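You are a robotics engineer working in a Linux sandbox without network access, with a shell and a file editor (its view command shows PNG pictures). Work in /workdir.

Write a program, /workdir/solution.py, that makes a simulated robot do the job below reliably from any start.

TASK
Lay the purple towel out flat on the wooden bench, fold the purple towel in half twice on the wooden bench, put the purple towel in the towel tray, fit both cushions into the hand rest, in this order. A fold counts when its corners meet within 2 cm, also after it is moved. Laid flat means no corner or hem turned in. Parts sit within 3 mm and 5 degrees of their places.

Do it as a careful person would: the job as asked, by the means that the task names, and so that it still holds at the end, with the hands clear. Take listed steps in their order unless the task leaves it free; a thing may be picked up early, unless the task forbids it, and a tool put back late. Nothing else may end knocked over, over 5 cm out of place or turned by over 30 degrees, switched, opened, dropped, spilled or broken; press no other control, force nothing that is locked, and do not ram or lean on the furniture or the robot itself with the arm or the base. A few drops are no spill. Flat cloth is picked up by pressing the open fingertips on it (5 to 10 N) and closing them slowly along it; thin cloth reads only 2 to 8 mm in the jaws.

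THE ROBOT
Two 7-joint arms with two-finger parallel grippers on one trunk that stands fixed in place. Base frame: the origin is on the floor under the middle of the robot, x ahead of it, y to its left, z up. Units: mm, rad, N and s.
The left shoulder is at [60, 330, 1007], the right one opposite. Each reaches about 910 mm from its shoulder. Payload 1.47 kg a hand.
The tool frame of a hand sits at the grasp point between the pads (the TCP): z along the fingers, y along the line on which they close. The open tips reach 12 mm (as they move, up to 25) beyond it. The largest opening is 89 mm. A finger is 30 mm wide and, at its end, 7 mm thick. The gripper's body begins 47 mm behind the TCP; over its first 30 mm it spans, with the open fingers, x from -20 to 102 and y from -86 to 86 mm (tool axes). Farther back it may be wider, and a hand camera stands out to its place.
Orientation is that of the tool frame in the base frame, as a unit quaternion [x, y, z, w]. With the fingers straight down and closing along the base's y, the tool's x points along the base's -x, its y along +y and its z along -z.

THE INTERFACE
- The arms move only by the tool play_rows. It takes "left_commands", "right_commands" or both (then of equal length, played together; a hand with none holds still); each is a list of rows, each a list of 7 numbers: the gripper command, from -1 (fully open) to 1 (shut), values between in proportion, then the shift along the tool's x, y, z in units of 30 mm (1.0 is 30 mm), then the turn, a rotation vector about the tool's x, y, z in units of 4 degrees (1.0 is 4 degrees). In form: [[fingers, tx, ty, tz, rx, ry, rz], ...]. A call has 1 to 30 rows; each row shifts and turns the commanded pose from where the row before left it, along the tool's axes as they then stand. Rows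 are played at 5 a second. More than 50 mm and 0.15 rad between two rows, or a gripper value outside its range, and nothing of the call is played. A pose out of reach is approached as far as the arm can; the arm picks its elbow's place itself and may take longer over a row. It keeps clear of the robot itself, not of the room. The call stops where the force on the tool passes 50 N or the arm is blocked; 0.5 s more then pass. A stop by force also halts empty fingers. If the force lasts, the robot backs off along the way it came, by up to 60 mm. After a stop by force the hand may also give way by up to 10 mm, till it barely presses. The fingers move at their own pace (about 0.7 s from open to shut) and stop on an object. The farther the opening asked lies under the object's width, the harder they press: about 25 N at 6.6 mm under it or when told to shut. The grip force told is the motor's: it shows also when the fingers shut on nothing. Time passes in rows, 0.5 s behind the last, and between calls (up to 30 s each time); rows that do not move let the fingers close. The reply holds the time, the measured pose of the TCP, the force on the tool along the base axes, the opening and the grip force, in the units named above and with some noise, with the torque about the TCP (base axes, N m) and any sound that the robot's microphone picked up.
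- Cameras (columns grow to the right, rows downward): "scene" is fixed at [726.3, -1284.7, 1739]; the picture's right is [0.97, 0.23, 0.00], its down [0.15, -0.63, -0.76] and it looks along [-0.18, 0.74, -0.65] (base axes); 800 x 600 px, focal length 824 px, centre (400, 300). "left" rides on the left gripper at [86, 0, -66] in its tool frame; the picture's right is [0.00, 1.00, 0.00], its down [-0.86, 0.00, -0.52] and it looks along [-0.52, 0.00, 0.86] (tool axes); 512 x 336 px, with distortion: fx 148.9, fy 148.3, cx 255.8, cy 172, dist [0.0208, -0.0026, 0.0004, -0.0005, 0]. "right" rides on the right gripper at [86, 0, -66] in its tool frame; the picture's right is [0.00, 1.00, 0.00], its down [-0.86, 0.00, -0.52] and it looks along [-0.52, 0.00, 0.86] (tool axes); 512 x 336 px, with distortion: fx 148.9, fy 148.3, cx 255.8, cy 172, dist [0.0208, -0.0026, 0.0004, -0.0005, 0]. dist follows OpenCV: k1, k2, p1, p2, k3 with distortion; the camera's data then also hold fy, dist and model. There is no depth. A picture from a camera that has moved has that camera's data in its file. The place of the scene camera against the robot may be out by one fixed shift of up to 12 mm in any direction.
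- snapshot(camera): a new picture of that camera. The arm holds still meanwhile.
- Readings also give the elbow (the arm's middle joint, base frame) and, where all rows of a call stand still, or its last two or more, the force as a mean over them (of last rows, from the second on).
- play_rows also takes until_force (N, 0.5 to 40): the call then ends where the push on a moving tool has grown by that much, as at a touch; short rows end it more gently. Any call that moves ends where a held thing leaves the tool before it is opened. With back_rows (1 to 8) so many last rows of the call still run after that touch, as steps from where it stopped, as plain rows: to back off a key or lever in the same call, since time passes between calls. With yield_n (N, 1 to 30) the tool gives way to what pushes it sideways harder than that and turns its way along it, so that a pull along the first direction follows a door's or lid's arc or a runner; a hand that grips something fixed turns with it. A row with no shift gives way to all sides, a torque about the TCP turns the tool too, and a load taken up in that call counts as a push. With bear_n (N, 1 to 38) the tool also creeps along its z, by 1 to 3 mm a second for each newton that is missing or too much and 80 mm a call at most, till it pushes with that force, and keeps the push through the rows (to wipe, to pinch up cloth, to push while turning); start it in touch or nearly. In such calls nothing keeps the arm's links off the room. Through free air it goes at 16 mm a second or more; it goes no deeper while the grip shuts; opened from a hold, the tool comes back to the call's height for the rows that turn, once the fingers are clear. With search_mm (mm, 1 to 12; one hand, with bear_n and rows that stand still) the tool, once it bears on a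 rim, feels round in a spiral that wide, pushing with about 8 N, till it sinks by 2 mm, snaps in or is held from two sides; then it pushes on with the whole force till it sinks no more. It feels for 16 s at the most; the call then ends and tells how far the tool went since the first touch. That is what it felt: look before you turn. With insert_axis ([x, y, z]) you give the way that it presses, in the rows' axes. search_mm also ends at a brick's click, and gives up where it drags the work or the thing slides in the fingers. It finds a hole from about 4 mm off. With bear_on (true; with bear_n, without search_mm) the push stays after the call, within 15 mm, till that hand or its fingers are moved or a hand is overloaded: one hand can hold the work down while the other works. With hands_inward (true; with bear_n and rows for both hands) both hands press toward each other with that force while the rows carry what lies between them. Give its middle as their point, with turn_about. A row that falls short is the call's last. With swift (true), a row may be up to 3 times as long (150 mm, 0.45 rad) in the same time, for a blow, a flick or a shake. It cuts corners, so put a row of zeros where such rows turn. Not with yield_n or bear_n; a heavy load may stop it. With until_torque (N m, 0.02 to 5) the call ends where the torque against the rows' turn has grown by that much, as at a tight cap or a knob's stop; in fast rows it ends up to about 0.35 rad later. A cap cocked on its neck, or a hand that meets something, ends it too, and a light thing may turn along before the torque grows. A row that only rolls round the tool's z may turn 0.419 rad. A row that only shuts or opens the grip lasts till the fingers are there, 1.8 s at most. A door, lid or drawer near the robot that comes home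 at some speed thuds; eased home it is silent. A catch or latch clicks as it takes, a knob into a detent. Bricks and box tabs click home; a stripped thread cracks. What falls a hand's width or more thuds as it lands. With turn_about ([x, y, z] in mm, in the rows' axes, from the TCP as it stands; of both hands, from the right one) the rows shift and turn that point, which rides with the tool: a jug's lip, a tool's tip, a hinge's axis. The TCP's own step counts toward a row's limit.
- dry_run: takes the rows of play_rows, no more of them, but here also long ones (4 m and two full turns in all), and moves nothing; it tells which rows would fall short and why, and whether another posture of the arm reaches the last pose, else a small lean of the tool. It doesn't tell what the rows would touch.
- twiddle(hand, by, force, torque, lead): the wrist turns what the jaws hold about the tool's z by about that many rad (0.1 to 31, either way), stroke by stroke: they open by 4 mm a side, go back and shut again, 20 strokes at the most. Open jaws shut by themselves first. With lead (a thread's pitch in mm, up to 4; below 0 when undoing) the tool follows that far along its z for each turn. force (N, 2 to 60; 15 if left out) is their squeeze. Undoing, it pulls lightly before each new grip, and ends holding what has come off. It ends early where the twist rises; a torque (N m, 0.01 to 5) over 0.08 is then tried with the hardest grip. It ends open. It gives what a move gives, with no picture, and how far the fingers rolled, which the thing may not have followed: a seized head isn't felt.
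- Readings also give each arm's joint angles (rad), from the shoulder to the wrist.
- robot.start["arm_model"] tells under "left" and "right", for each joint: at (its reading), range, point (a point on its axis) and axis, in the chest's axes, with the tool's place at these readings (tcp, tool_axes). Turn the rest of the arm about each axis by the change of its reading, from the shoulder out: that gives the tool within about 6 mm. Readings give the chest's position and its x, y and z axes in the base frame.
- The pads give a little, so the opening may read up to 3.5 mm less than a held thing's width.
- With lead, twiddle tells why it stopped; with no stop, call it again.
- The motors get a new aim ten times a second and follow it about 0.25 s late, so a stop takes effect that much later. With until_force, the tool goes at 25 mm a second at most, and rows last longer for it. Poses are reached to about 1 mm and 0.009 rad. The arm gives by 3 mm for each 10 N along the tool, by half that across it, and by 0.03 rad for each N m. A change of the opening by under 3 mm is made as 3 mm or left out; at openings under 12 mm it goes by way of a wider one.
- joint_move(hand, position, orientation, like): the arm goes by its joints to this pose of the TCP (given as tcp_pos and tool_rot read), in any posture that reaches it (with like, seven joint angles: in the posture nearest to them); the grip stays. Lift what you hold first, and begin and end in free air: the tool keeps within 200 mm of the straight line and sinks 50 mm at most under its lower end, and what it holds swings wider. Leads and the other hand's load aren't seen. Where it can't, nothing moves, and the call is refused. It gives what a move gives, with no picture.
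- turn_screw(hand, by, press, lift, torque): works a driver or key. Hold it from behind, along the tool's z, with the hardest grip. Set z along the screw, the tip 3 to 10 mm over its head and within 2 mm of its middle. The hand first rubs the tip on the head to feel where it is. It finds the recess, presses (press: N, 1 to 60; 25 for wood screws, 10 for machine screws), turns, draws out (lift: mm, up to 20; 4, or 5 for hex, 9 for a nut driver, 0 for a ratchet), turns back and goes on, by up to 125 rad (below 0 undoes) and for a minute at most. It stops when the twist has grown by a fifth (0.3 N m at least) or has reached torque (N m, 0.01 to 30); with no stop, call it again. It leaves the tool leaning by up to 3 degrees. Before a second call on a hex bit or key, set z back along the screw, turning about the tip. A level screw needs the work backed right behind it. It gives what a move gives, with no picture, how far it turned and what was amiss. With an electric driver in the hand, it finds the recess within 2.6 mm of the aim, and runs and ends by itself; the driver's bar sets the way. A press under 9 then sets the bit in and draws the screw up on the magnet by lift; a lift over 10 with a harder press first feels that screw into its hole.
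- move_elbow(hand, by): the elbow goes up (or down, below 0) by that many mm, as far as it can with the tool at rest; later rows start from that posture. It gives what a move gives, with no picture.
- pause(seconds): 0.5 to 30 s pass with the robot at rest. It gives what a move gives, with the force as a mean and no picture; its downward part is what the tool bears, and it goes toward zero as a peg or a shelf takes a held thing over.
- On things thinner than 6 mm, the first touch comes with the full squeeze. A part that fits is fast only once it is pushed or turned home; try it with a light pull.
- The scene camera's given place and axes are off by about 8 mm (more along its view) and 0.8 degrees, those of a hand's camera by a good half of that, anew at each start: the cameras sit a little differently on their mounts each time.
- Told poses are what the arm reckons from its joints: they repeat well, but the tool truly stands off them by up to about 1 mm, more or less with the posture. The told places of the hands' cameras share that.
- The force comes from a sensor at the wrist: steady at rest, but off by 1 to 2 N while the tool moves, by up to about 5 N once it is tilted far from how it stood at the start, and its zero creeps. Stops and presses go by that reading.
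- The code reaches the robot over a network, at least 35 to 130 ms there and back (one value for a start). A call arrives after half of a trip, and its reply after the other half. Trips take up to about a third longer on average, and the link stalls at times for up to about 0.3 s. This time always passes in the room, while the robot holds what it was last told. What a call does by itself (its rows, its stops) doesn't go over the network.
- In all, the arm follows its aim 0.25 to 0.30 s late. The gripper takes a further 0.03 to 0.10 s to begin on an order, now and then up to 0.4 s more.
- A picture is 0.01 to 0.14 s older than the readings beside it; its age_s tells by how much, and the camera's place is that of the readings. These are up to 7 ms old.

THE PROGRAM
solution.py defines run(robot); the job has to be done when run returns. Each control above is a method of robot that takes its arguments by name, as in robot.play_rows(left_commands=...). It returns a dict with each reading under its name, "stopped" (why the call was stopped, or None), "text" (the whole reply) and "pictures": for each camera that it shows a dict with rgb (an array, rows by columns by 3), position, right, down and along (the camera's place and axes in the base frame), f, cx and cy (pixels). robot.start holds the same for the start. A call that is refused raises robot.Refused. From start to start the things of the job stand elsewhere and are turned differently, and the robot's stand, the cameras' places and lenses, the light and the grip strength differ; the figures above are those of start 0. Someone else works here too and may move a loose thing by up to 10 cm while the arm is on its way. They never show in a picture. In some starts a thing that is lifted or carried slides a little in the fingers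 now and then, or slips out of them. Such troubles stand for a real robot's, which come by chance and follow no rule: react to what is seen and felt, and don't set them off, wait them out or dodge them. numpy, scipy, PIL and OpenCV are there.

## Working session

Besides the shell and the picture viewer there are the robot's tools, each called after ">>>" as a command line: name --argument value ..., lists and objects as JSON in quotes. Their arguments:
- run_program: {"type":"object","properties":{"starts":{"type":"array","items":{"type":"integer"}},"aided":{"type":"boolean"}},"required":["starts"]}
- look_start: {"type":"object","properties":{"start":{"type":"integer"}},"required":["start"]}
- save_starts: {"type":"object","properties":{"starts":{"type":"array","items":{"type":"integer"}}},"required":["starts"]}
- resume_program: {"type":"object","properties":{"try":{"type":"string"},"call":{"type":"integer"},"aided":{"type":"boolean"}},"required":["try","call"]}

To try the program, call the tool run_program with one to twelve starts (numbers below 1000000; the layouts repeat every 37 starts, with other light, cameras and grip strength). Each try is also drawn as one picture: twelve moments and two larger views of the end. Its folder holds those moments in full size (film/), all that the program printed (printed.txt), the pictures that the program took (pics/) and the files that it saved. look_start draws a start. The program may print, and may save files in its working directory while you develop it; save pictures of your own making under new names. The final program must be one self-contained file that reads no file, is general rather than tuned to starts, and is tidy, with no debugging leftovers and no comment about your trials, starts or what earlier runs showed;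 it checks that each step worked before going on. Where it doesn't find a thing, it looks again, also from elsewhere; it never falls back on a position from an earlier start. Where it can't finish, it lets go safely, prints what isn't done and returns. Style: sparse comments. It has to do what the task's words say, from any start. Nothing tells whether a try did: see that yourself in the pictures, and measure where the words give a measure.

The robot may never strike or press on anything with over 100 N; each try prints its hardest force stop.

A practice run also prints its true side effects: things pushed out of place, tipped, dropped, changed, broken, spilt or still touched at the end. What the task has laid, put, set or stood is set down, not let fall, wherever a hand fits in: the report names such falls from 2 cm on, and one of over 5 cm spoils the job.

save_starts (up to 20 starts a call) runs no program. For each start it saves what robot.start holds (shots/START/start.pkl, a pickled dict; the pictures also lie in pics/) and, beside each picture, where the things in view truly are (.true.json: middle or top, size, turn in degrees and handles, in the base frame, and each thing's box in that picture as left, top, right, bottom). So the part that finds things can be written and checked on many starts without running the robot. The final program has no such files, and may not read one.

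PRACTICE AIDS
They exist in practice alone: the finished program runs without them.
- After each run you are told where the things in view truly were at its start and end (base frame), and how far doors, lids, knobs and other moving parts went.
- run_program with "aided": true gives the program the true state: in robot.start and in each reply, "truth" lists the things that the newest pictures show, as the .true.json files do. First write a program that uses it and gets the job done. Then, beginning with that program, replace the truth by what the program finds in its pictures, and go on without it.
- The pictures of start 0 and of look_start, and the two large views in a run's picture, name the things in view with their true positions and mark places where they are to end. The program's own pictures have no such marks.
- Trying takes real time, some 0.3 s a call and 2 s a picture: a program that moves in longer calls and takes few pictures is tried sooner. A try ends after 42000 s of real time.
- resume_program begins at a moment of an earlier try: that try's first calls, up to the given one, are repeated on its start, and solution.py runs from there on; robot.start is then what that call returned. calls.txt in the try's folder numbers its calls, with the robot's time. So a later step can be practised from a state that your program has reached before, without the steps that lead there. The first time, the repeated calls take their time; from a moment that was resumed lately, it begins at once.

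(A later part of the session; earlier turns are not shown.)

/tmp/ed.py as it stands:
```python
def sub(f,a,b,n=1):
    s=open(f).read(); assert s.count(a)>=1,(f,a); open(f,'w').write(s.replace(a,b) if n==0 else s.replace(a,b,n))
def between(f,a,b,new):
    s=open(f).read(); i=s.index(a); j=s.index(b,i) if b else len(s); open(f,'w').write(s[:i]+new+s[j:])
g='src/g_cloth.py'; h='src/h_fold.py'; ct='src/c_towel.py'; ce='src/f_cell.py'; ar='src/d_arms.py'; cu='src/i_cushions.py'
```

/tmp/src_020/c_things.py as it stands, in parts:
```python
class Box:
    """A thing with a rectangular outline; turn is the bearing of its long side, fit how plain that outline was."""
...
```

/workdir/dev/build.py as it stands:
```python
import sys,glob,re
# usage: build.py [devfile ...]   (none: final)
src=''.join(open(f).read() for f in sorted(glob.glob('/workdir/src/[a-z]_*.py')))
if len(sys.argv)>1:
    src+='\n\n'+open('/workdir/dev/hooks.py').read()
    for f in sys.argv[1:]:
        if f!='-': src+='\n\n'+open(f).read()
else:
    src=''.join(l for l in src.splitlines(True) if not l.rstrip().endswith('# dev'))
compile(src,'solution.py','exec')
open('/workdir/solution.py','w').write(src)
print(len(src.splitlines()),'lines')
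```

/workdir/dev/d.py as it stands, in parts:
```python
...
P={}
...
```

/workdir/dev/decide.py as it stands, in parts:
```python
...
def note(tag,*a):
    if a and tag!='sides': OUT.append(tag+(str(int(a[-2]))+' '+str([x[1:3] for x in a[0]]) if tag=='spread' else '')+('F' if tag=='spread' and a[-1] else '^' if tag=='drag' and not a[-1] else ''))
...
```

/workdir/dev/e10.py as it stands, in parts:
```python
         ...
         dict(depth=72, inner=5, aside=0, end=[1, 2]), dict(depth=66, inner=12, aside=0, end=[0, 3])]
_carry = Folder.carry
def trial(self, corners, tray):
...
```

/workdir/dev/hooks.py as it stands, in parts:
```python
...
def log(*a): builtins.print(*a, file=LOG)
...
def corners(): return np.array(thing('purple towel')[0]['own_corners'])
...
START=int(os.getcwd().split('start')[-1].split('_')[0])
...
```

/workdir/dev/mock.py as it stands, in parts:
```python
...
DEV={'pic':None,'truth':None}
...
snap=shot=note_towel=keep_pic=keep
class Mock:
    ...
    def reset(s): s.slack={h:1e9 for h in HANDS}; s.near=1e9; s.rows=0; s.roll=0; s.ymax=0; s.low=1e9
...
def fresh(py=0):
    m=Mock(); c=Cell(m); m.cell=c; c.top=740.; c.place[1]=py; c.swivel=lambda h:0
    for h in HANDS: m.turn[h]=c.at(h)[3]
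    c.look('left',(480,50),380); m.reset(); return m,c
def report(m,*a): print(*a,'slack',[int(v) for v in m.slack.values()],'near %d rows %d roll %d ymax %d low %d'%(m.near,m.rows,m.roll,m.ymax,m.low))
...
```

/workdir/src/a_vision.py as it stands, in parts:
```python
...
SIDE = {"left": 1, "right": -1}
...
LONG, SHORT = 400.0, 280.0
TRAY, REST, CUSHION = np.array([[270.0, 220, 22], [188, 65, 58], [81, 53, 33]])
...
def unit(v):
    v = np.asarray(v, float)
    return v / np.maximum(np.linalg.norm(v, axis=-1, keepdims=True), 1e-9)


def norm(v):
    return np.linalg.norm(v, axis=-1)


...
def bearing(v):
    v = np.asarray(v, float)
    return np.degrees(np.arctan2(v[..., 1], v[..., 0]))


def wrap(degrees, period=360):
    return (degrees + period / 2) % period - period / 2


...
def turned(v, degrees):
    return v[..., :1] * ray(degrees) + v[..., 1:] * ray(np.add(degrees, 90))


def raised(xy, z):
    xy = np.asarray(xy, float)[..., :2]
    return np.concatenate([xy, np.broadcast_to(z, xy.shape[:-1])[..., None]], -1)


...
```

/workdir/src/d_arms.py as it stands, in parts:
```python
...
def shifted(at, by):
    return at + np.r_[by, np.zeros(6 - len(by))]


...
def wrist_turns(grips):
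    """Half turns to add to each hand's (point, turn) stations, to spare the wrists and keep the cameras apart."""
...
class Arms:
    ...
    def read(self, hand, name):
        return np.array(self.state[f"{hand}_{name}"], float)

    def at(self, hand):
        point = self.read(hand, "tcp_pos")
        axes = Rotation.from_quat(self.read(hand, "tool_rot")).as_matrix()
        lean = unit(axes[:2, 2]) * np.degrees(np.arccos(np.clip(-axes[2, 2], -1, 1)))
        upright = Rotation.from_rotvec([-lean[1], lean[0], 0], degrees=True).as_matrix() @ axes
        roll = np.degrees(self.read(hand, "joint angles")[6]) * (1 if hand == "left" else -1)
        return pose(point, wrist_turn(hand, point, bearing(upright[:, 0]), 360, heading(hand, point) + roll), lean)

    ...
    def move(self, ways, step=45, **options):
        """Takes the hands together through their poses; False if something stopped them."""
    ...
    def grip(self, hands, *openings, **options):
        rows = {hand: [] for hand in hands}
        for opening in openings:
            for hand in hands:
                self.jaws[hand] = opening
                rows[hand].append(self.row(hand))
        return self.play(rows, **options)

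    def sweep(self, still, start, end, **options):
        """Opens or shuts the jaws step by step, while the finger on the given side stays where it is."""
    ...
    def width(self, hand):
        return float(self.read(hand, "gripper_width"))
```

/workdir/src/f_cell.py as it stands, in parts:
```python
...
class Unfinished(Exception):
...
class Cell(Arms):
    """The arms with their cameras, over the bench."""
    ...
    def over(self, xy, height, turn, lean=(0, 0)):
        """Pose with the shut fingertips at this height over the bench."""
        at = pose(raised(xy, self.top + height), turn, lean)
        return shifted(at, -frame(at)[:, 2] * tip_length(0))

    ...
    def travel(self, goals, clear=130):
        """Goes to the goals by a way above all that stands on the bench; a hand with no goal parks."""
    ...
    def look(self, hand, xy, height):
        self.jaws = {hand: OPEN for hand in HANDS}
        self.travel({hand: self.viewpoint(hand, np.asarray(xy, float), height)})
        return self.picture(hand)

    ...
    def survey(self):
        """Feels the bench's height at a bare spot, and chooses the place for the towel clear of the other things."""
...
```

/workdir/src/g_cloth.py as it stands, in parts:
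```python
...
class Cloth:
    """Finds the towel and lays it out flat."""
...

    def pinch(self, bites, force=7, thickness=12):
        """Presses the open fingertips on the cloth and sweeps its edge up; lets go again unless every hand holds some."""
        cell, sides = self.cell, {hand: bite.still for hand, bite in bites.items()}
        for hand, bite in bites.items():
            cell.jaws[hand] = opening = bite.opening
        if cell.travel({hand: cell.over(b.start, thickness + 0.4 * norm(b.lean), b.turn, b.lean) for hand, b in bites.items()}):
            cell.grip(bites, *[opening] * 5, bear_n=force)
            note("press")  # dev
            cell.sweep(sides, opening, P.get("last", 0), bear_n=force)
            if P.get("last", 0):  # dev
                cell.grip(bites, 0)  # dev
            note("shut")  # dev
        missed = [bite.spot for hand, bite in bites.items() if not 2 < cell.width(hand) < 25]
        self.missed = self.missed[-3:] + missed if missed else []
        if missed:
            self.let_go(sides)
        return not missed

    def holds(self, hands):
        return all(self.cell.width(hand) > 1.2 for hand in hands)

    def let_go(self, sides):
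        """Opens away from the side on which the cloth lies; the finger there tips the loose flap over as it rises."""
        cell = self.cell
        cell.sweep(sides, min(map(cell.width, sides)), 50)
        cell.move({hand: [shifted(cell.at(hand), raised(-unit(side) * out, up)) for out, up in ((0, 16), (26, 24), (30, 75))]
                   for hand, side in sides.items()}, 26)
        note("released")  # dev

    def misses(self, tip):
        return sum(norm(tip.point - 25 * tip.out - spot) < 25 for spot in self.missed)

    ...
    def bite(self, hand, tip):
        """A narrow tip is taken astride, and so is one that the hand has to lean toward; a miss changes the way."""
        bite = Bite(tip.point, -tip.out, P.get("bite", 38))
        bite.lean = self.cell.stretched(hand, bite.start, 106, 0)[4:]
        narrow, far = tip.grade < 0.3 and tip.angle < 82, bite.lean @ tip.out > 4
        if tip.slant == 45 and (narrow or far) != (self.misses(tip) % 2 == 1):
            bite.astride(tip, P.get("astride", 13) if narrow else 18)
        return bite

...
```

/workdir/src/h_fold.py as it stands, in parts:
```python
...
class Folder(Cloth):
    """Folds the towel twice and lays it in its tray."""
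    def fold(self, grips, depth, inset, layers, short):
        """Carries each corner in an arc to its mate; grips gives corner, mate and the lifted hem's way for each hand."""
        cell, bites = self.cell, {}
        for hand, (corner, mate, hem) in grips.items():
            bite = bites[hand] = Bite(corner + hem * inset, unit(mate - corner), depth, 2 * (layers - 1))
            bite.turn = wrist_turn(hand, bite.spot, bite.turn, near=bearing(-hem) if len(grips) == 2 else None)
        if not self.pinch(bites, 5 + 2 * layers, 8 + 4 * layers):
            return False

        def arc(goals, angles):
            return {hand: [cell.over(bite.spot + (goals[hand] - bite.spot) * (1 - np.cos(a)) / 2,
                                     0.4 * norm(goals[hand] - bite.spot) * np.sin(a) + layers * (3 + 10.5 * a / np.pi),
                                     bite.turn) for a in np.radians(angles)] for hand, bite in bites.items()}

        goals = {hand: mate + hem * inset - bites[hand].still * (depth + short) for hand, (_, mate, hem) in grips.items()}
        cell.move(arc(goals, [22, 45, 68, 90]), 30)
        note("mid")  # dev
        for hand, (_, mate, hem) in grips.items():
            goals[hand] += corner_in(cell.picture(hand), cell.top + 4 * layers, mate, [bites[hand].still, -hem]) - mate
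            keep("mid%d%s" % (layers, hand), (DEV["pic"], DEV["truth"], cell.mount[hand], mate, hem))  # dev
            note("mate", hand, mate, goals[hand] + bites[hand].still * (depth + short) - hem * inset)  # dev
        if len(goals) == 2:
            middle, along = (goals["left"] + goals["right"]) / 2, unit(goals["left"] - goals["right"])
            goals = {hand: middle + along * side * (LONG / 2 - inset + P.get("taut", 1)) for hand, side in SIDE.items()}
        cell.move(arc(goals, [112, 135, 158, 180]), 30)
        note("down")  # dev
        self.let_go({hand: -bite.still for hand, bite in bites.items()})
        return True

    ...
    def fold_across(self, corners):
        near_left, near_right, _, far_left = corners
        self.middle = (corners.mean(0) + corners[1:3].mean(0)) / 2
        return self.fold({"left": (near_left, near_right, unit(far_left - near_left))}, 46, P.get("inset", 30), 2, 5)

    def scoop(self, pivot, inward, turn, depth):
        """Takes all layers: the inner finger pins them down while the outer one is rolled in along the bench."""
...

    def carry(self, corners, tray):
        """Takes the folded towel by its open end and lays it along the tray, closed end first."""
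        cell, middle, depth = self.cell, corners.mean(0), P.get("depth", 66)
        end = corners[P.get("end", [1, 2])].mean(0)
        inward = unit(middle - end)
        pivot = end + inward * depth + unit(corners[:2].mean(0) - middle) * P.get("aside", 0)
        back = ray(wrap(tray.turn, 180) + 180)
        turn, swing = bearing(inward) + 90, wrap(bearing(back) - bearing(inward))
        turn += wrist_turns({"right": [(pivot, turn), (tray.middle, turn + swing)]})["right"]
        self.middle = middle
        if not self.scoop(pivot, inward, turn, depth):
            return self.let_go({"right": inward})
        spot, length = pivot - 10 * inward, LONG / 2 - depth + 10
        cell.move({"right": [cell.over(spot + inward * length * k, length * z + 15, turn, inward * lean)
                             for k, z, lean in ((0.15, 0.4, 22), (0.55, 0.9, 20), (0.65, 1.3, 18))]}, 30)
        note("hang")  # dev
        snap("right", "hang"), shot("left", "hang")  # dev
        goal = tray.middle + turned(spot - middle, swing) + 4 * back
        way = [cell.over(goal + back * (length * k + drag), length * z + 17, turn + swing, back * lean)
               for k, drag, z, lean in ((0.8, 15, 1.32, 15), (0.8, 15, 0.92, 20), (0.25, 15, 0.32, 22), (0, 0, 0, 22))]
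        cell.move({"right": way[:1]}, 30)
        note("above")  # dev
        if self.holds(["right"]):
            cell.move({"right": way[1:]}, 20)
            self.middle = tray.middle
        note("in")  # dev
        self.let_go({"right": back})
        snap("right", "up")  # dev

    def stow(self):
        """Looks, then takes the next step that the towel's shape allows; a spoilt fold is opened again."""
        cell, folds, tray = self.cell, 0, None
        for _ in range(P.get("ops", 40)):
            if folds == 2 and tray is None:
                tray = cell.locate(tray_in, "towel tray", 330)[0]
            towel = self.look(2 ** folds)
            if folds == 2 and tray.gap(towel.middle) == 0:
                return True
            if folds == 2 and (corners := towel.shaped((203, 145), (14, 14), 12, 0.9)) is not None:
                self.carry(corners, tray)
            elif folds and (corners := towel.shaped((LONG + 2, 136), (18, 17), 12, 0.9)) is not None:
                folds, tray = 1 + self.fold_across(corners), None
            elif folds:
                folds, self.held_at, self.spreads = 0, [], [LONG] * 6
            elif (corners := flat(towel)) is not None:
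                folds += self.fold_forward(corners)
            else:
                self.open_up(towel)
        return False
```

View /workdir/view/a.png

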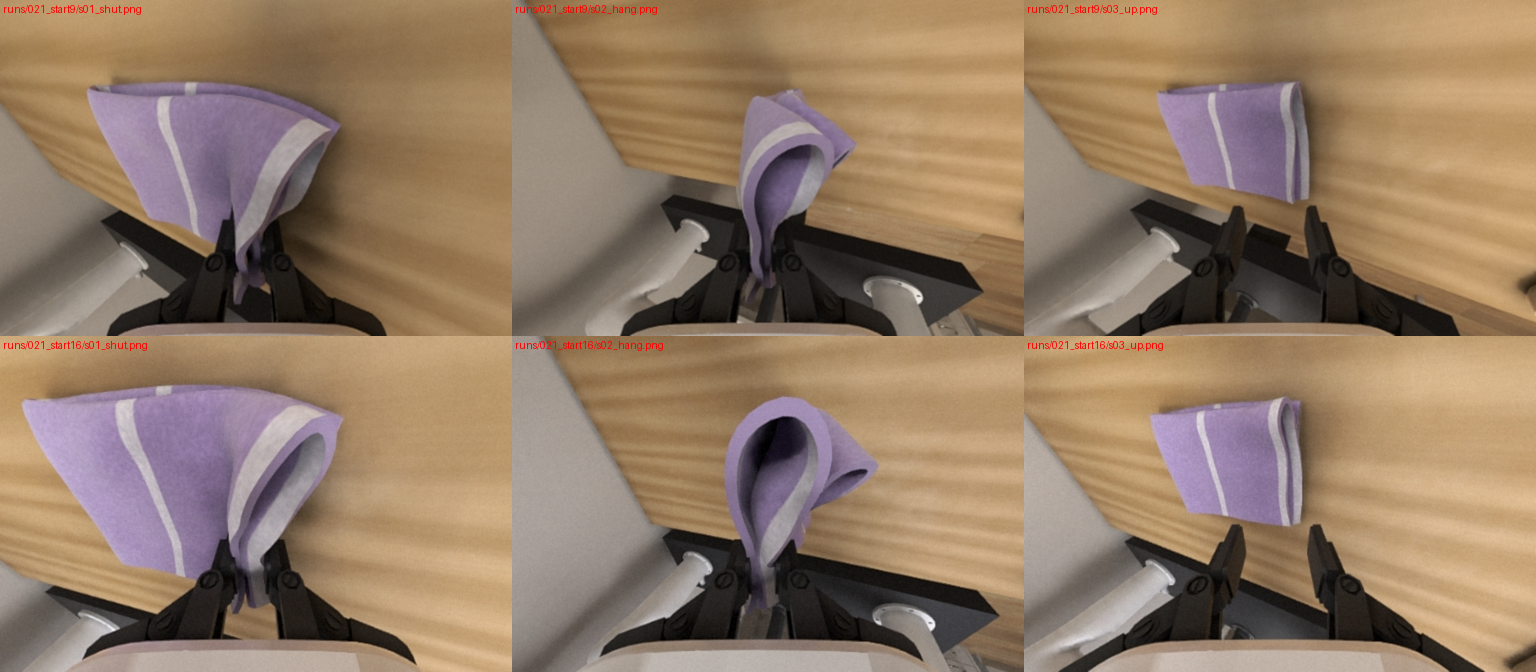

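```bash
cd /workdir; cp -r src /tmp/src_021; cat > /tmp/e.py <<'E'
exec(open('/tmp/ed.py').read())
sub(g,'def pinch(self, bites, force=7, thickness=12):','def pinch(self, bites, layers=1):')
sub(g,'''        if cell.travel({hand: cell.over(b.start, thickness + 0.4 * norm(b.lean), b.turn, b.lean) for hand, b in bites.items()}):
            cell.grip(bites, *[opening] * 5, bear_n=force)
            note("press")  # dev
            cell.sweep(sides, opening, P.get("last", 0), bear_n=force)
            if P.get("last", 0):  # dev
                cell.grip(bites, 0)  # dev
''','''        if cell.travel({hand: cell.over(b.start, 8 + 4 * layers + 0.4 * norm(b.lean), b.turn, b.lean) for hand, b in bites.items()}):
            cell.grip(bites, *[opening] * 5, bear_n=5 + 2 * layers)
            note("press")  # dev
            cell.sweep(sides, opening, 0, bear_n=5 + 2 * layers)
''')
sub(g,'if not 2 < cell.width(hand) < 25]','if not 5 * layers - 3 < cell.width(hand) < 25]')
between(g,'    def let_go(self, sides):','    def misses(','''    def let_go(self, sides, wipe=0):
        """Opens away from the side on which the cloth lies; with wipe, the finger there tips the loose flap over as it rises."""
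        cell = self.cell
        cell.sweep(sides, min(map(cell.width, sides)), 50)
        note("opened")  # dev
        cell.move({hand: [shifted(cell.at(hand), raised(-unit(side) * wipe * out, up)) for out, up in ((0, 16), (0.9, 24), (1, 75))]
                   for hand, side in sides.items()}, 26)
        note("released")  # dev

''')
sub(g,'P.get("bite", 38)','45'); sub(g,'P.get("astride", 13)','13')
sub(h,'self.pinch(bites, 5 + 2 * layers, 8 + 4 * layers)','self.pinch(bites, layers)')
sub(h,'''side * (LONG / 2 - inset + P.get("taut", 1)) for hand, side in SIDE.items()}''','''(side * (LONG / 2 - inset + 1) - P.get("pre", (0, 0))[hand == "right"]) for hand, side in SIDE.items()}''')
sub(h,'for hand, bite in bites.items()})\n        return True','for hand, bite in bites.items()}, 30)\n        return True')
sub(h,'46, P.get("inset", 30), 2, 5)','P.get("bite2", 46), 30, 2, P.get("short2", 5))')
between(h,'    def carry(','    def stow(','''    def carry(self, corners, tray):
        """Takes the folded towel by an open side and lays it along the tray, the opposite fold first."""
        cell, middle, depth = self.cell, corners.mean(0), P.get("depth", 66)
        end = corners[P.get("end", [1, 2])].mean(0)
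        inward, hang = unit(middle - end), P.get("hang", -30)
        pivot = end + inward * depth + unit(corners[1] - end) * P.get("aside", 0)
        swing = wrap(tray.turn - bearing(corners[:2].mean(0) * 0 + corners[0] + corners[3] - corners[1] - corners[2]) + 90, 180) - 90
        swing = P.get("swing", swing)  # dev
        back, turn = turned(inward, swing), bearing(inward) + 90
        turn += wrist_turns({"right": [(pivot, turn), (tray.middle, turn + swing)]})["right"]
        self.middle = middle
        if not self.scoop(pivot, inward, turn, depth):
            return self.let_go({"right": inward})
        spot, length = pivot - 10 * inward, 2 * norm(middle - end) - depth + 10
        goal = tray.middle + turned(spot - middle, swing) + 4 * back
        if P.get("low"):  # dev
            cell.move({"right": [cell.over(spot, 35, turn, inward * 25), cell.over(spot - inward * 30, 40, turn, inward * 25)]}, 20)  # dev
            note("hang"), note("above")  # dev
            cell.move({"right": cell.over(spot - inward * 50, 13, turn, inward * 25)}, 20)  # dev
            note("in")  # dev
            self.middle = middle - inward * 50  # dev
            return self.let_go({"right": back}, P.get("wipe", 0))  # dev
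        cell.move({"right": [cell.over(spot + inward * length * k, length * z + 15, turn, inward * (25 + (hang - 25) * part))
                             for k, z, part in ((0.15, 0.4, 0.3), (0.55, 0.9, 0.8), (0.65, 1.35, 1))]}, 30)
        note("hang")  # dev
        snap("right", "hang")  # dev
        drag = P.get("drag", 15)
        way = [cell.over(goal + back * (length * k + drag * pull), length * z + 14, turn + swing, back * (25 + (hang - 25) * part))
               for k, pull, z, part in ((0.8, 1, 1.4, 1), (0.8, 1, 0.95, 1), (0.25, 1, 0.32, 0.3), (0, 0, 0, 0))]
        cell.move({"right": way[:1]}, 30)
        note("above")  # dev
        if self.holds(["right"]):
            cell.move({"right": way[1:]}, 20)
            self.middle = tray.middle
        note("in")  # dev
        self.let_go({"right": back}, P.get("wipe", 0))
        snap("right", "up")  # dev

''')
E
python3 /tmp/e.py
cat > dev/e11.py <<'E'
PRE = [dict(pre=(0, 0), short2=5), dict(pre=(10, 0), short2=0), dict(pre=(8, 8), short2=-2), dict(pre=(14, 6), short2=-3)]
BASE = dict(depth=66, inner=12, aside=25, end=[1, 2], hang=-35, low=0, drag=15, wipe=0, swing=0)
CARRY = dict(L=dict(low=1), A=dict(hang=-35), B=dict(hang=-10), C=dict(hang=20),
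             S=dict(end=[0, 1], aside=0, depth=60, hang=-35), T=dict(end=[0, 1], aside=55, depth=60, hang=-35), U=dict(end=[0, 1], aside=0, depth=60, hang=10))
SEQ = ['LASTB', 'ASTBL', 'STABU', 'TALSC', 'BSATC', 'AUTLS']
_carry = Folder.carry
def trial(self, corners, tray):
    n = DEV['trial'] = DEV.get('trial', -1) + 1
    seq = SEQ[ORDER.index(START) % len(SEQ)]
    if n >= len(seq): raise Unfinished('all')
    P.update(BASE); P.update(CARRY[seq[n]]); log('V', seq[n])
    _carry(self, corners, Box((450, -130) if P['end'] == [1, 2] else (430, -180), 90, TRAY[:2], 0))
Folder.carry = trial
Cell_locate = Cell.locate
Cell.locate = lambda self, *a: (Box((0, -2000), 0, TRAY[:2], 0), None)
_look = Cloth.look
def timed(self, *a):
    if self.cell.state['time_s'] > LIMIT or (DEV.get('trial', -1) >= 0 and a[0] == 1): raise Unfinished('time')
    return _look(self, *a)
Cloth.look = timed
def run(robot):
    P.update(PRE[ORDER.index(START) % len(PRE)])
    cell = Cell(robot); log('place', P)
    try:
        cell.survey()
        Folder(cell).stow()
    except Unfinished as e:
        log('STOWED', e)
    except Exception:
        log(traceback.format_exc())
    note('end')
ORDER = [0, 4, 6, 10, 11, 15, 17, 26, 27, 28, 29, 31]; LIMIT = 310
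E
cat > /tmp/m.py <<'E'
__name__='x'
exec(open('/workdir/dev/mock.py').read())
src=open('/workdir/dev/e11.py').read(); exec(src[:src.index('_carry =')])
for key,v in CARRY.items():
  for mid in ((495,-100),(450,-130),(430,-180)):
    P.update(BASE); P.update(v); m,c=fresh(0); c.look('right',mid,300); k=Folder(c); m.reset(); m.held=15
    C=np.array([[-70,100],[-70,-100],[70,-100],[70,100.]])+mid
    k.carry(C,Box((450, -130) if P['end'] == [1, 2] else (430, -180),90,TRAY[:2],22)); report(m,key,mid)
E
python3 /tmp/m.py | cut -c1-150
```

```text
L (495, -100) slack [117, 248] near 402 rows 47 roll 27 ymax 205 low 733
L (450, -130) slack [117, 226] near 427 rows 47 roll 25 ymax 205 low 733
L (430, -180) slack [117, 235] near 470 rows 47 roll 19 ymax 205 low 733
A (495, -100) slack [117, 67] near 161 rows 68 roll 39 ymax 205 low 734
A (450, -130) slack [117, 83] near 161 rows 68 roll 39 ymax 205 low 734
A (430, -180) slack [117, 83] near 161 rows 70 roll 39 ymax 205 low 734
B (495, -100) slack [117, 131] near 251 rows 68 roll 38 ymax 205 low 734
B (450, -130) slack [117, 152] near 251 rows 68 roll 38 ymax 205 low 734
B (430, -180) slack [117, 152] near 251 rows 70 roll 38 ymax 205 low 734
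C (495, -100) slack [117, 211] near 383 rows 68 roll 37 ymax 205 low 734
C (450, -130) slack [117, 226] near 383 rows 68 roll 37 ymax 205 low 734
C (430, -180) slack [117, 235] near 383 rows 70 roll 37 ymax 205 low 734
S (495, -100) slack [117, 9] near 364 rows 73 roll 71 ymax 205 low 734
S (450, -130) slack [117, 60] near 381 rows 73 roll 71 ymax 205 low 734
S (430, -180) slack [117, 61] near 424 rows 73 roll 71 ymax 205 low 734
T (495, -100) slack [117, 25] near 368 rows 73 roll 78 ymax 205 low 734
T (450, -130) slack [117, 71] near 384 rows 73 roll 78 ymax 205 low 734
T (430, -180) slack [117, 71] near 427 rows 73 roll 78 ymax 205 low 734
U (495, -100) slack [117, 201] near 364 rows 69 roll 71 ymax 205 low 734
U (450, -130) slack [117, 226] near 381 rows 69 roll 71 ymax 205 low 734
U (430, -180) slack [117, 235] near 424 rows 69 roll 71 ymax 205 low 734
```

```bash
cd /workdir; cat > /tmp/e.py <<'E'
exec(open('/tmp/ed.py').read())
sub(h,'((0.15, 0.4, 0.3), (0.55, 0.9, 0.8), (0.65, 1.35, 1))','((0.1, 0.4, 0.3), (0.3, 0.9, 0.6), (0.2, 1.35, 0.7))')
sub('dev/e11.py','(450, -130)','(450, -200)',0); sub('/tmp/m.py','(450, -130)','(450, -200)',0); sub('/tmp/m.py','(495,-100),(450,-130)','(495,10),(450,-200)')
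sub('/tmp/m.py','for key,v in CARRY.items():','for key,v in [(k,CARRY[k]) for k in "AS"]:')
E
python3 /tmp/e.py; python3 /tmp/m.py | cut -c1-150; python3 dev/build.py dev/e11.py
```

```text
A (495, 10) slack [117, 83] near 188 rows 69 roll 39 ymax 205 low 734
A (450, -200) slack [117, 134] near 224 rows 69 roll 32 ymax 205 low 734
A (430, -180) slack [117, 134] near 224 rows 69 roll 32 ymax 205 low 734
S (495, 10) slack [117, 61] near 264 rows 76 roll 71 ymax 205 low 734
S (450, -200) slack [117, 61] near 441 rows 73 roll 72 ymax 205 low 734
S (430, -180) slack [117, 61] near 424 rows 73 roll 71 ymax 205 low 734
1398 lines
```

>>> run_program --starts '[0,4,6,10,11,15,17,26,27,28,29,31]' --aided true

```text
start 0: the program ran to its end; ended at 321 s after 141 calls; force stops 0; side effects: none; picture: runs/022_start0/film.png
truly, at the start (base frame, mm): purple towel middle [491.0, 141.0, 762.0], its own corners [[407.0, 194.0, 743.0], [494.0, 86.0, 743.0], [607.0, 109.0, 743.0], [438.0, 219.0, 755.0]], 26% lying open; wooden bench top [730.0, -145.0, 740.0], turned 90.0 degrees; mani tray top [500.0, -501.0, 744.0], turned -94.0 degrees; hand rest middle [845.0, -401.0, 769.0], turned -79.0 degrees; cushion middle [708.0, -434.0, 756.0], turned -70.0 degrees; cushion middle [711.0, -568.0, 756.0], turned -34.0 degrees; towel tray middle [500.0, -501.0, 751.0], turned -94.0 degrees
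truly, at the end (base frame, mm): purple towel middle [565.0, -3.0, 743.0], its own corners [[426.0, 193.0, 743.0], [434.0, -202.0, 743.0], [705.0, -198.0, 743.0], [698.0, 191.0, 743.0]], 100% lying open; wooden bench top [730.0, -145.0, 740.0], turned 90.0 degrees; mani tray top [500.0, -501.0, 744.0], turned -94.0 degrees; hand rest middle [845.0, -401.0, 769.0], turned -79.0 degrees; cushion middle [708.0, -434.0, 756.0], turned -70.0 degrees; cushion middle [711.0, -568.0, 756.0], turned -34.0 degrees; towel tray middle [500.0, -501.0, 751.0], turned -94.0 degrees

start 4: the program ran to its end; ended at 327 s after 129 calls; force stops 0; side effects: none; picture: runs/022_start4/film.png
truly, at the start (base frame, mm): purple towel middle [471.0, 96.0, 762.0], its own corners [[378.0, 136.0, 743.0], [474.0, 37.0, 743.0], [587.0, 61.0, 743.0], [430.0, 242.0, 744.0]], 29% lying open; wooden bench top [680.0, -195.0, 740.0], turned 90.0 degrees; mani tray top [464.0, -558.0, 744.0], turned -90.0 degrees; hand rest middle [750.0, -472.0, 769.0], turned -101.0 degrees; cushion middle [645.0, -480.0, 756.0], turned -90.0 degrees; cushion middle [643.0, -588.0, 756.0], turned -89.0 degrees; towel tray middle [464.0, -558.0, 751.0], turned -90.0 degrees
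truly, at the end (base frame, mm): purple towel middle [563.0, -1.0, 743.0], its own corners [[428.0, -193.0, 743.0], [428.0, 199.0, 743.0], [700.0, 190.0, 743.0], [695.0, -196.0, 752.0]], 100% lying open; wooden bench top [680.0, -195.0, 740.0], turned 90.0 degrees; mani tray top [464.0, -558.0, 744.0], turned -90.0 degrees; hand rest middle [750.0, -472.0, 769.0], turned -101.0 degrees; cushion middle [645.0, -480.0, 756.0], turned -90.0 degrees; cushion middle [643.0, -588.0, 756.0], turned -89.0 degrees; towel tray middle [464.0, -558.0, 751.0], turned -90.0 degrees

start 6: the program ran to its end; ended at 185 s after 92 calls; force stops 0; side effects: none; picture: runs/022_start6/film.png
truly, at the start (base frame, mm): purple towel middle [505.0, 283.0, 761.0], its own corners [[425.0, 347.0, 743.0], [492.0, 228.0, 743.0], [610.0, 222.0, 743.0], [519.0, 432.0, 743.0]], 29% lying open; wooden bench top [730.0, -95.0, 740.0], turned 90.0 degrees; mani tray top [504.0, -473.0, 744.0], turned -92.0 degrees; hand rest middle [846.0, -408.0, 769.0], turned 37.0 degrees; cushion middle [692.0, -368.0, 756.0], turned -80.0 degrees; cushion middle [693.0, -515.0, 756.0], turned -84.0 degrees; towel tray middle [504.0, -473.0, 751.0], turned -92.0 degrees
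truly, at the end (base frame, mm): purple towel middle [428.0, -178.0, 758.0], its own corners [[355.0, -270.0, 747.0], [359.0, -251.0, 750.0], [369.0, -235.0, 751.0], [362.0, -262.0, 765.0]], 25% lying open; wooden bench top [730.0, -95.0, 740.0], turned 90.0 degrees; mani tray top [504.0, -473.0, 744.0], turned -92.0 degrees; hand rest middle [846.0, -408.0, 769.0], turned 37.0 degrees; cushion middle [692.0, -368.0, 756.0], turned -80.0 degrees; cushion middle [693.0, -515.0, 756.0], turned -84.0 degrees; towel tray middle [504.0, -473.0, 751.0], turned -92.0 degrees

start 10: the program ran to its end; ended at 199 s after 92 calls; force stops 0; side effects: none; picture: runs/022_start10/film.png
truly, at the start (base frame, mm): purple towel middle [433.0, 198.0, 763.0], its own corners [[352.0, 258.0, 743.0], [432.0, 145.0, 743.0], [546.0, 176.0, 746.0], [390.0, 277.0, 750.0]], 25% lying open; wooden bench top [680.0, -145.0, 740.0], turned 90.0 degrees; mani tray top [466.0, -504.0, 744.0], turned -90.0 degrees; hand rest middle [757.0, -530.0, 769.0], turned -100.0 degrees; cushion middle [653.0, -440.0, 756.0], turned -87.0 degrees; cushion middle [655.0, -569.0, 756.0], turned -87.0 degrees; towel tray middle [466.0, -504.0, 751.0], turned -90.0 degrees
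truly, at the end (base frame, mm): purple towel middle [440.0, -200.0, 760.0], its own corners [[357.0, -274.0, 768.0], [359.0, -261.0, 762.0], [387.0, -257.0, 747.0], [364.0, -265.0, 786.0]], 22% lying open; wooden bench top [680.0, -145.0, 740.0], turned 90.0 degrees; mani tray top [466.0, -504.0, 744.0], turned -90.0 degrees; hand rest middle [757.0, -530.0, 769.0], turned -100.0 degrees; cushion middle [653.0, -440.0, 756.0], turned -87.0 degrees; cushion middle [655.0, -569.0, 756.0], turned -87.0 degrees; towel tray middle [466.0, -504.0, 751.0], turned -90.0 degrees

start 11: the program ran to its end; ended at 244 s after 114 calls; force stops 0; side effects: none; picture: runs/022_start11/film.png
truly, at the start (base frame, mm): purple towel middle [439.0, 193.0, 762.0], its own corners [[368.0, 262.0, 743.0], [425.0, 138.0, 743.0], [544.0, 135.0, 744.0], [440.0, 340.0, 743.0]], 28% lying open; wooden bench top [630.0, -145.0, 740.0], turned 90.0 degrees; mani tray top [403.0, -486.0, 744.0], turned -93.0 degrees; hand rest middle [744.0, -446.0, 769.0], turned -132.0 degrees; cushion middle [592.0, -412.0, 756.0], turned -83.0 degrees; cushion middle [601.0, -537.0, 756.0], turned -88.0 degrees; towel tray middle [403.0, -486.0, 751.0], turned -93.0 degrees
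truly, at the end (base frame, mm): purple towel middle [445.0, -199.0, 757.0], its own corners [[382.0, -282.0, 768.0], [391.0, -254.0, 743.0], [389.0, -279.0, 753.0], [386.0, -297.0, 748.0]], 24% lying open; wooden bench top [630.0, -145.0, 740.0], turned 90.0 degrees; mani tray top [403.0, -486.0, 744.0], turned -93.0 degrees; hand rest middle [744.0, -446.0, 769.0], turned -132.0 degrees; cushion middle [592.0, -412.0, 756.0], turned -83.0 degrees; cushion middle [601.0, -537.0, 756.0], turned -88.0 degrees; towel tray middle [403.0, -486.0, 751.0], turned -93.0 degrees

start 15: the program ran to its end; ended at 220 s after 102 calls; force stops 0; side effects: none; picture: runs/022_start15/film.png
truly, at the start (base frame, mm): purple towel middle [414.0, 284.0, 762.0], its own corners [[361.0, 370.0, 743.0], [388.0, 232.0, 743.0], [500.0, 198.0, 743.0], [403.0, 375.0, 752.0]], 25% lying open; wooden bench top [630.0, -145.0, 740.0], turned 90.0 degrees; mani tray top [387.0, -527.0, 744.0], turned -91.0 degrees; hand rest middle [746.0, -396.0, 769.0], turned 129.0 degrees; cushion middle [586.0, -427.0, 756.0], turned -103.0 degrees; cushion middle [630.0, -599.0, 756.0], turned -65.0 degrees; towel tray middle [387.0, -527.0, 751.0], turned -91.0 degrees
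truly, at the end (base frame, mm): purple towel middle [440.0, -200.0, 757.0], its own corners [[386.0, -293.0, 768.0], [389.0, -255.0, 743.0], [390.0, -288.0, 744.0], [383.0, -302.0, 746.0]], 24% lying open; wooden bench top [630.0, -145.0, 740.0], turned 90.0 degrees; mani tray top [387.0, -527.0, 744.0], turned -91.0 degrees; hand rest middle [746.0, -396.0, 769.0], turned 129.0 degrees; cushion middle [586.0, -427.0, 756.0], turned -103.0 degrees; cushion middle [630.0, -599.0, 756.0], turned -65.0 degrees; towel tray middle [387.0, -527.0, 751.0], turned -91.0 degrees

start 17: the program ran to its end; ended at 204 s after 106 calls; force stops 0; side effects: none; picture: runs/022_start17/film.png
truly, at the start (base frame, mm): purple towel middle [458.0, 207.0, 762.0], its own corners [[377.0, 268.0, 743.0], [456.0, 155.0, 743.0], [568.0, 192.0, 743.0], [422.0, 286.0, 756.0]], 25% lying open; wooden bench top [630.0, -145.0, 740.0], turned 90.0 degrees; mani tray top [407.0, -512.0, 744.0], turned -95.0 degrees; hand rest middle [740.0, -446.0, 769.0], turned -137.0 degrees; cushion middle [595.0, -430.0, 756.0], turned -90.0 degrees; cushion middle [595.0, -550.0, 756.0], turned -90.0 degrees; towel tray middle [407.0, -512.0, 751.0], turned -95.0 degrees
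truly, at the end (base frame, mm): purple towel middle [449.0, -201.0, 755.0], its own corners [[400.0, -300.0, 743.0], [405.0, -286.0, 743.0], [397.0, -256.0, 743.0], [406.0, -303.0, 762.0]], 25% lying open; wooden bench top [630.0, -145.0, 740.0], turned 90.0 degrees; mani tray top [407.0, -512.0, 744.0], turned -95.0 degrees; hand rest middle [740.0, -446.0, 769.0], turned -137.0 degrees; cushion middle [595.0, -430.0, 756.0], turned -90.0 degrees; cushion middle [595.0, -550.0, 756.0], turned -90.0 degrees; towel tray middle [407.0, -512.0, 751.0], turned -95.0 degrees

start 26: the program ran to its end; ended at 198 s after 89 calls; force stops 0; side effects: none; picture: runs/022_start26/film.png
truly, at the start (base frame, mm): purple towel middle [491.0, 193.0, 762.0], its own corners [[408.0, 249.0, 743.0], [491.0, 139.0, 743.0], [605.0, 165.0, 744.0], [443.0, 269.0, 759.0]], 25% lying open; wooden bench top [680.0, -145.0, 740.0], turned 90.0 degrees; mani tray top [452.0, -517.0, 744.0], turned -91.0 degrees; hand rest middle [769.0, -447.0, 769.0], turned -94.0 degrees; cushion middle [644.0, -380.0, 756.0], turned 89.0 degrees; cushion middle [664.0, -575.0, 756.0], turned -77.0 degrees; towel tray middle [452.0, -517.0, 751.0], turned -91.0 degrees
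truly, at the end (base frame, mm): purple towel middle [445.0, -190.0, 757.0], its own corners [[395.0, -303.0, 743.0], [392.0, -282.0, 743.0], [350.0, -188.0, 762.0], [405.0, -298.0, 755.0]], 25% lying open; wooden bench top [680.0, -145.0, 740.0], turned 90.0 degrees; mani tray top [452.0, -517.0, 744.0], turned -91.0 degrees; hand rest middle [769.0, -447.0, 769.0], turned -94.0 degrees; cushion middle [644.0, -380.0, 756.0], turned 89.0 degrees; cushion middle [664.0, -575.0, 756.0], turned -77.0 degrees; towel tray middle [452.0, -517.0, 751.0], turned -91.0 degrees

start 27: the program ran to its end; ended at 197 s after 91 calls; force stops 0; side effects: none; picture: runs/022_start27/film.png
truly, at the start (base frame, mm): purple towel middle [401.0, 227.0, 762.0], its own corners [[353.0, 313.0, 743.0], [374.0, 174.0, 743.0], [492.0, 150.0, 747.0], [394.0, 318.0, 756.0]], 26% lying open; wooden bench top [630.0, -145.0, 740.0], turned 90.0 degrees; mani tray top [410.0, -501.0, 744.0], turned -90.0 degrees; hand rest middle [700.0, -430.0, 769.0], turned -88.0 degrees; cushion middle [608.0, -419.0, 756.0], turned -82.0 degrees; cushion middle [602.0, -587.0, 756.0], turned -77.0 degrees; towel tray middle [410.0, -501.0, 751.0], turned -90.0 degrees
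truly, at the end (base frame, mm): purple towel middle [428.0, -175.0, 759.0], its own corners [[371.0, -272.0, 752.0], [371.0, -258.0, 750.0], [393.0, -253.0, 747.0], [369.0, -259.0, 772.0]], 23% lying open; wooden bench top [630.0, -145.0, 740.0], turned 90.0 degrees; mani tray top [410.0, -501.0, 744.0], turned -90.0 degrees; hand rest middle [700.0, -430.0, 769.0], turned -88.0 degrees; cushion middle [608.0, -419.0, 756.0], turned -82.0 degrees; cushion middle [602.0, -587.0, 756.0], turned -77.0 degrees; towel tray middle [410.0, -501.0, 751.0], turned -90.0 degrees

start 28: the program ran to its end; ended at 216 s after 100 calls; force stops 0; side effects: none; picture: runs/022_start28/film.png
truly, at the start (base frame, mm): purple towel middle [476.0, 199.0, 762.0], its own corners [[392.0, 253.0, 743.0], [479.0, 146.0, 743.0], [592.0, 173.0, 744.0], [424.0, 276.0, 750.0]], 25% lying open; wooden bench top [630.0, -145.0, 740.0], turned 90.0 degrees; mani tray top [378.0, -513.0, 744.0], turned -93.0 degrees; hand rest middle [742.0, -401.0, 769.0], turned -107.0 degrees; cushion middle [599.0, -429.0, 756.0], turned -105.0 degrees; cushion middle [610.0, -576.0, 756.0], turned -52.0 degrees; towel tray middle [378.0, -513.0, 751.0], turned -93.0 degrees
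truly, at the end (base frame, mm): purple towel middle [441.0, -198.0, 757.0], its own corners [[345.0, -258.0, 762.0], [347.0, -252.0, 752.0], [356.0, -255.0, 750.0], [351.0, -245.0, 774.0]], 24% lying open; wooden bench top [630.0, -145.0, 740.0], turned 90.0 degrees; mani tray top [378.0, -513.0, 744.0], turned -93.0 degrees; hand rest middle [742.0, -401.0, 769.0], turned -107.0 degrees; cushion middle [599.0, -429.0, 756.0], turned -105.0 degrees; cushion middle [610.0, -576.0, 756.0], turned -52.0 degrees; towel tray middle [378.0, -513.0, 751.0], turned -93.0 degrees

start 29: the program ran to its end; ended at 229 s after 112 calls; force stops 0; side effects: none; picture: runs/022_start29/film.png
truly, at the start (base frame, mm): purple towel middle [388.0, 162.0, 761.0], its own corners [[299.0, 209.0, 743.0], [390.0, 106.0, 743.0], [503.0, 151.0, 743.0], [361.0, 313.0, 743.0]], 28% lying open; wooden bench top [680.0, -195.0, 740.0], turned 90.0 degrees; mani tray top [451.0, -532.0, 744.0], turned -85.0 degrees; hand rest middle [793.0, -509.0, 769.0], turned 49.0 degrees; cushion middle [646.0, -439.0, 756.0], turned -84.0 degrees; cushion middle [644.0, -642.0, 756.0], turned -86.0 degrees; towel tray middle [451.0, -532.0, 751.0], turned -85.0 degrees
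truly, at the end (base frame, mm): purple towel middle [418.0, -172.0, 757.0], its own corners [[368.0, -285.0, 743.0], [373.0, -258.0, 743.0], [339.0, -120.0, 747.0], [378.0, -275.0, 754.0]], 25% lying open; wooden bench top [680.0, -195.0, 740.0], turned 90.0 degrees; mani tray top [451.0, -532.0, 744.0], turned -85.0 degrees; hand rest middle [793.0, -509.0, 769.0], turned 49.0 degrees; cushion middle [646.0, -439.0, 756.0], turned -84.0 degrees; cushion middle [644.0, -642.0, 756.0], turned -86.0 degrees; towel tray middle [451.0, -532.0, 751.0], turned -85.0 degrees

start 31: the program ran to its end; ended at 312 s after 137 calls; force stops 0; side effects: none; picture: runs/022_start31/film.png
truly, at the start (base frame, mm): purple towel middle [431.0, 245.0, 762.0], its own corners [[365.0, 317.0, 743.0], [414.0, 191.0, 743.0], [535.0, 182.0, 748.0], [444.0, 394.0, 743.0]], 28% lying open; wooden bench top [630.0, -145.0, 740.0], turned 90.0 degrees; mani tray top [390.0, -513.0, 744.0], turned -100.0 degrees; hand rest middle [737.0, -399.0, 769.0], turned 79.0 degrees; cushion middle [605.0, -382.0, 756.0], turned -78.0 degrees; cushion middle [621.0, -576.0, 756.0], turned -63.0 degrees; towel tray middle [390.0, -513.0, 751.0], turned -100.0 degrees
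truly, at the end (base frame, mm): purple towel middle [558.0, 49.0, 744.0], its own corners [[701.0, -139.0, 751.0], [596.0, 98.0, 748.0], [416.0, 247.0, 743.0], [433.0, -144.0, 743.0]], 92% lying open; wooden bench top [630.0, -145.0, 740.0], turned 90.0 degrees; mani tray top [390.0, -513.0, 744.0], turned -100.0 degrees; hand rest middle [737.0, -399.0, 769.0], turned 79.0 degrees; cushion middle [605.0, -382.0, 756.0], turned -78.0 degrees; cushion middle [621.0, -576.0, 756.0], turned -63.0 degrees
```

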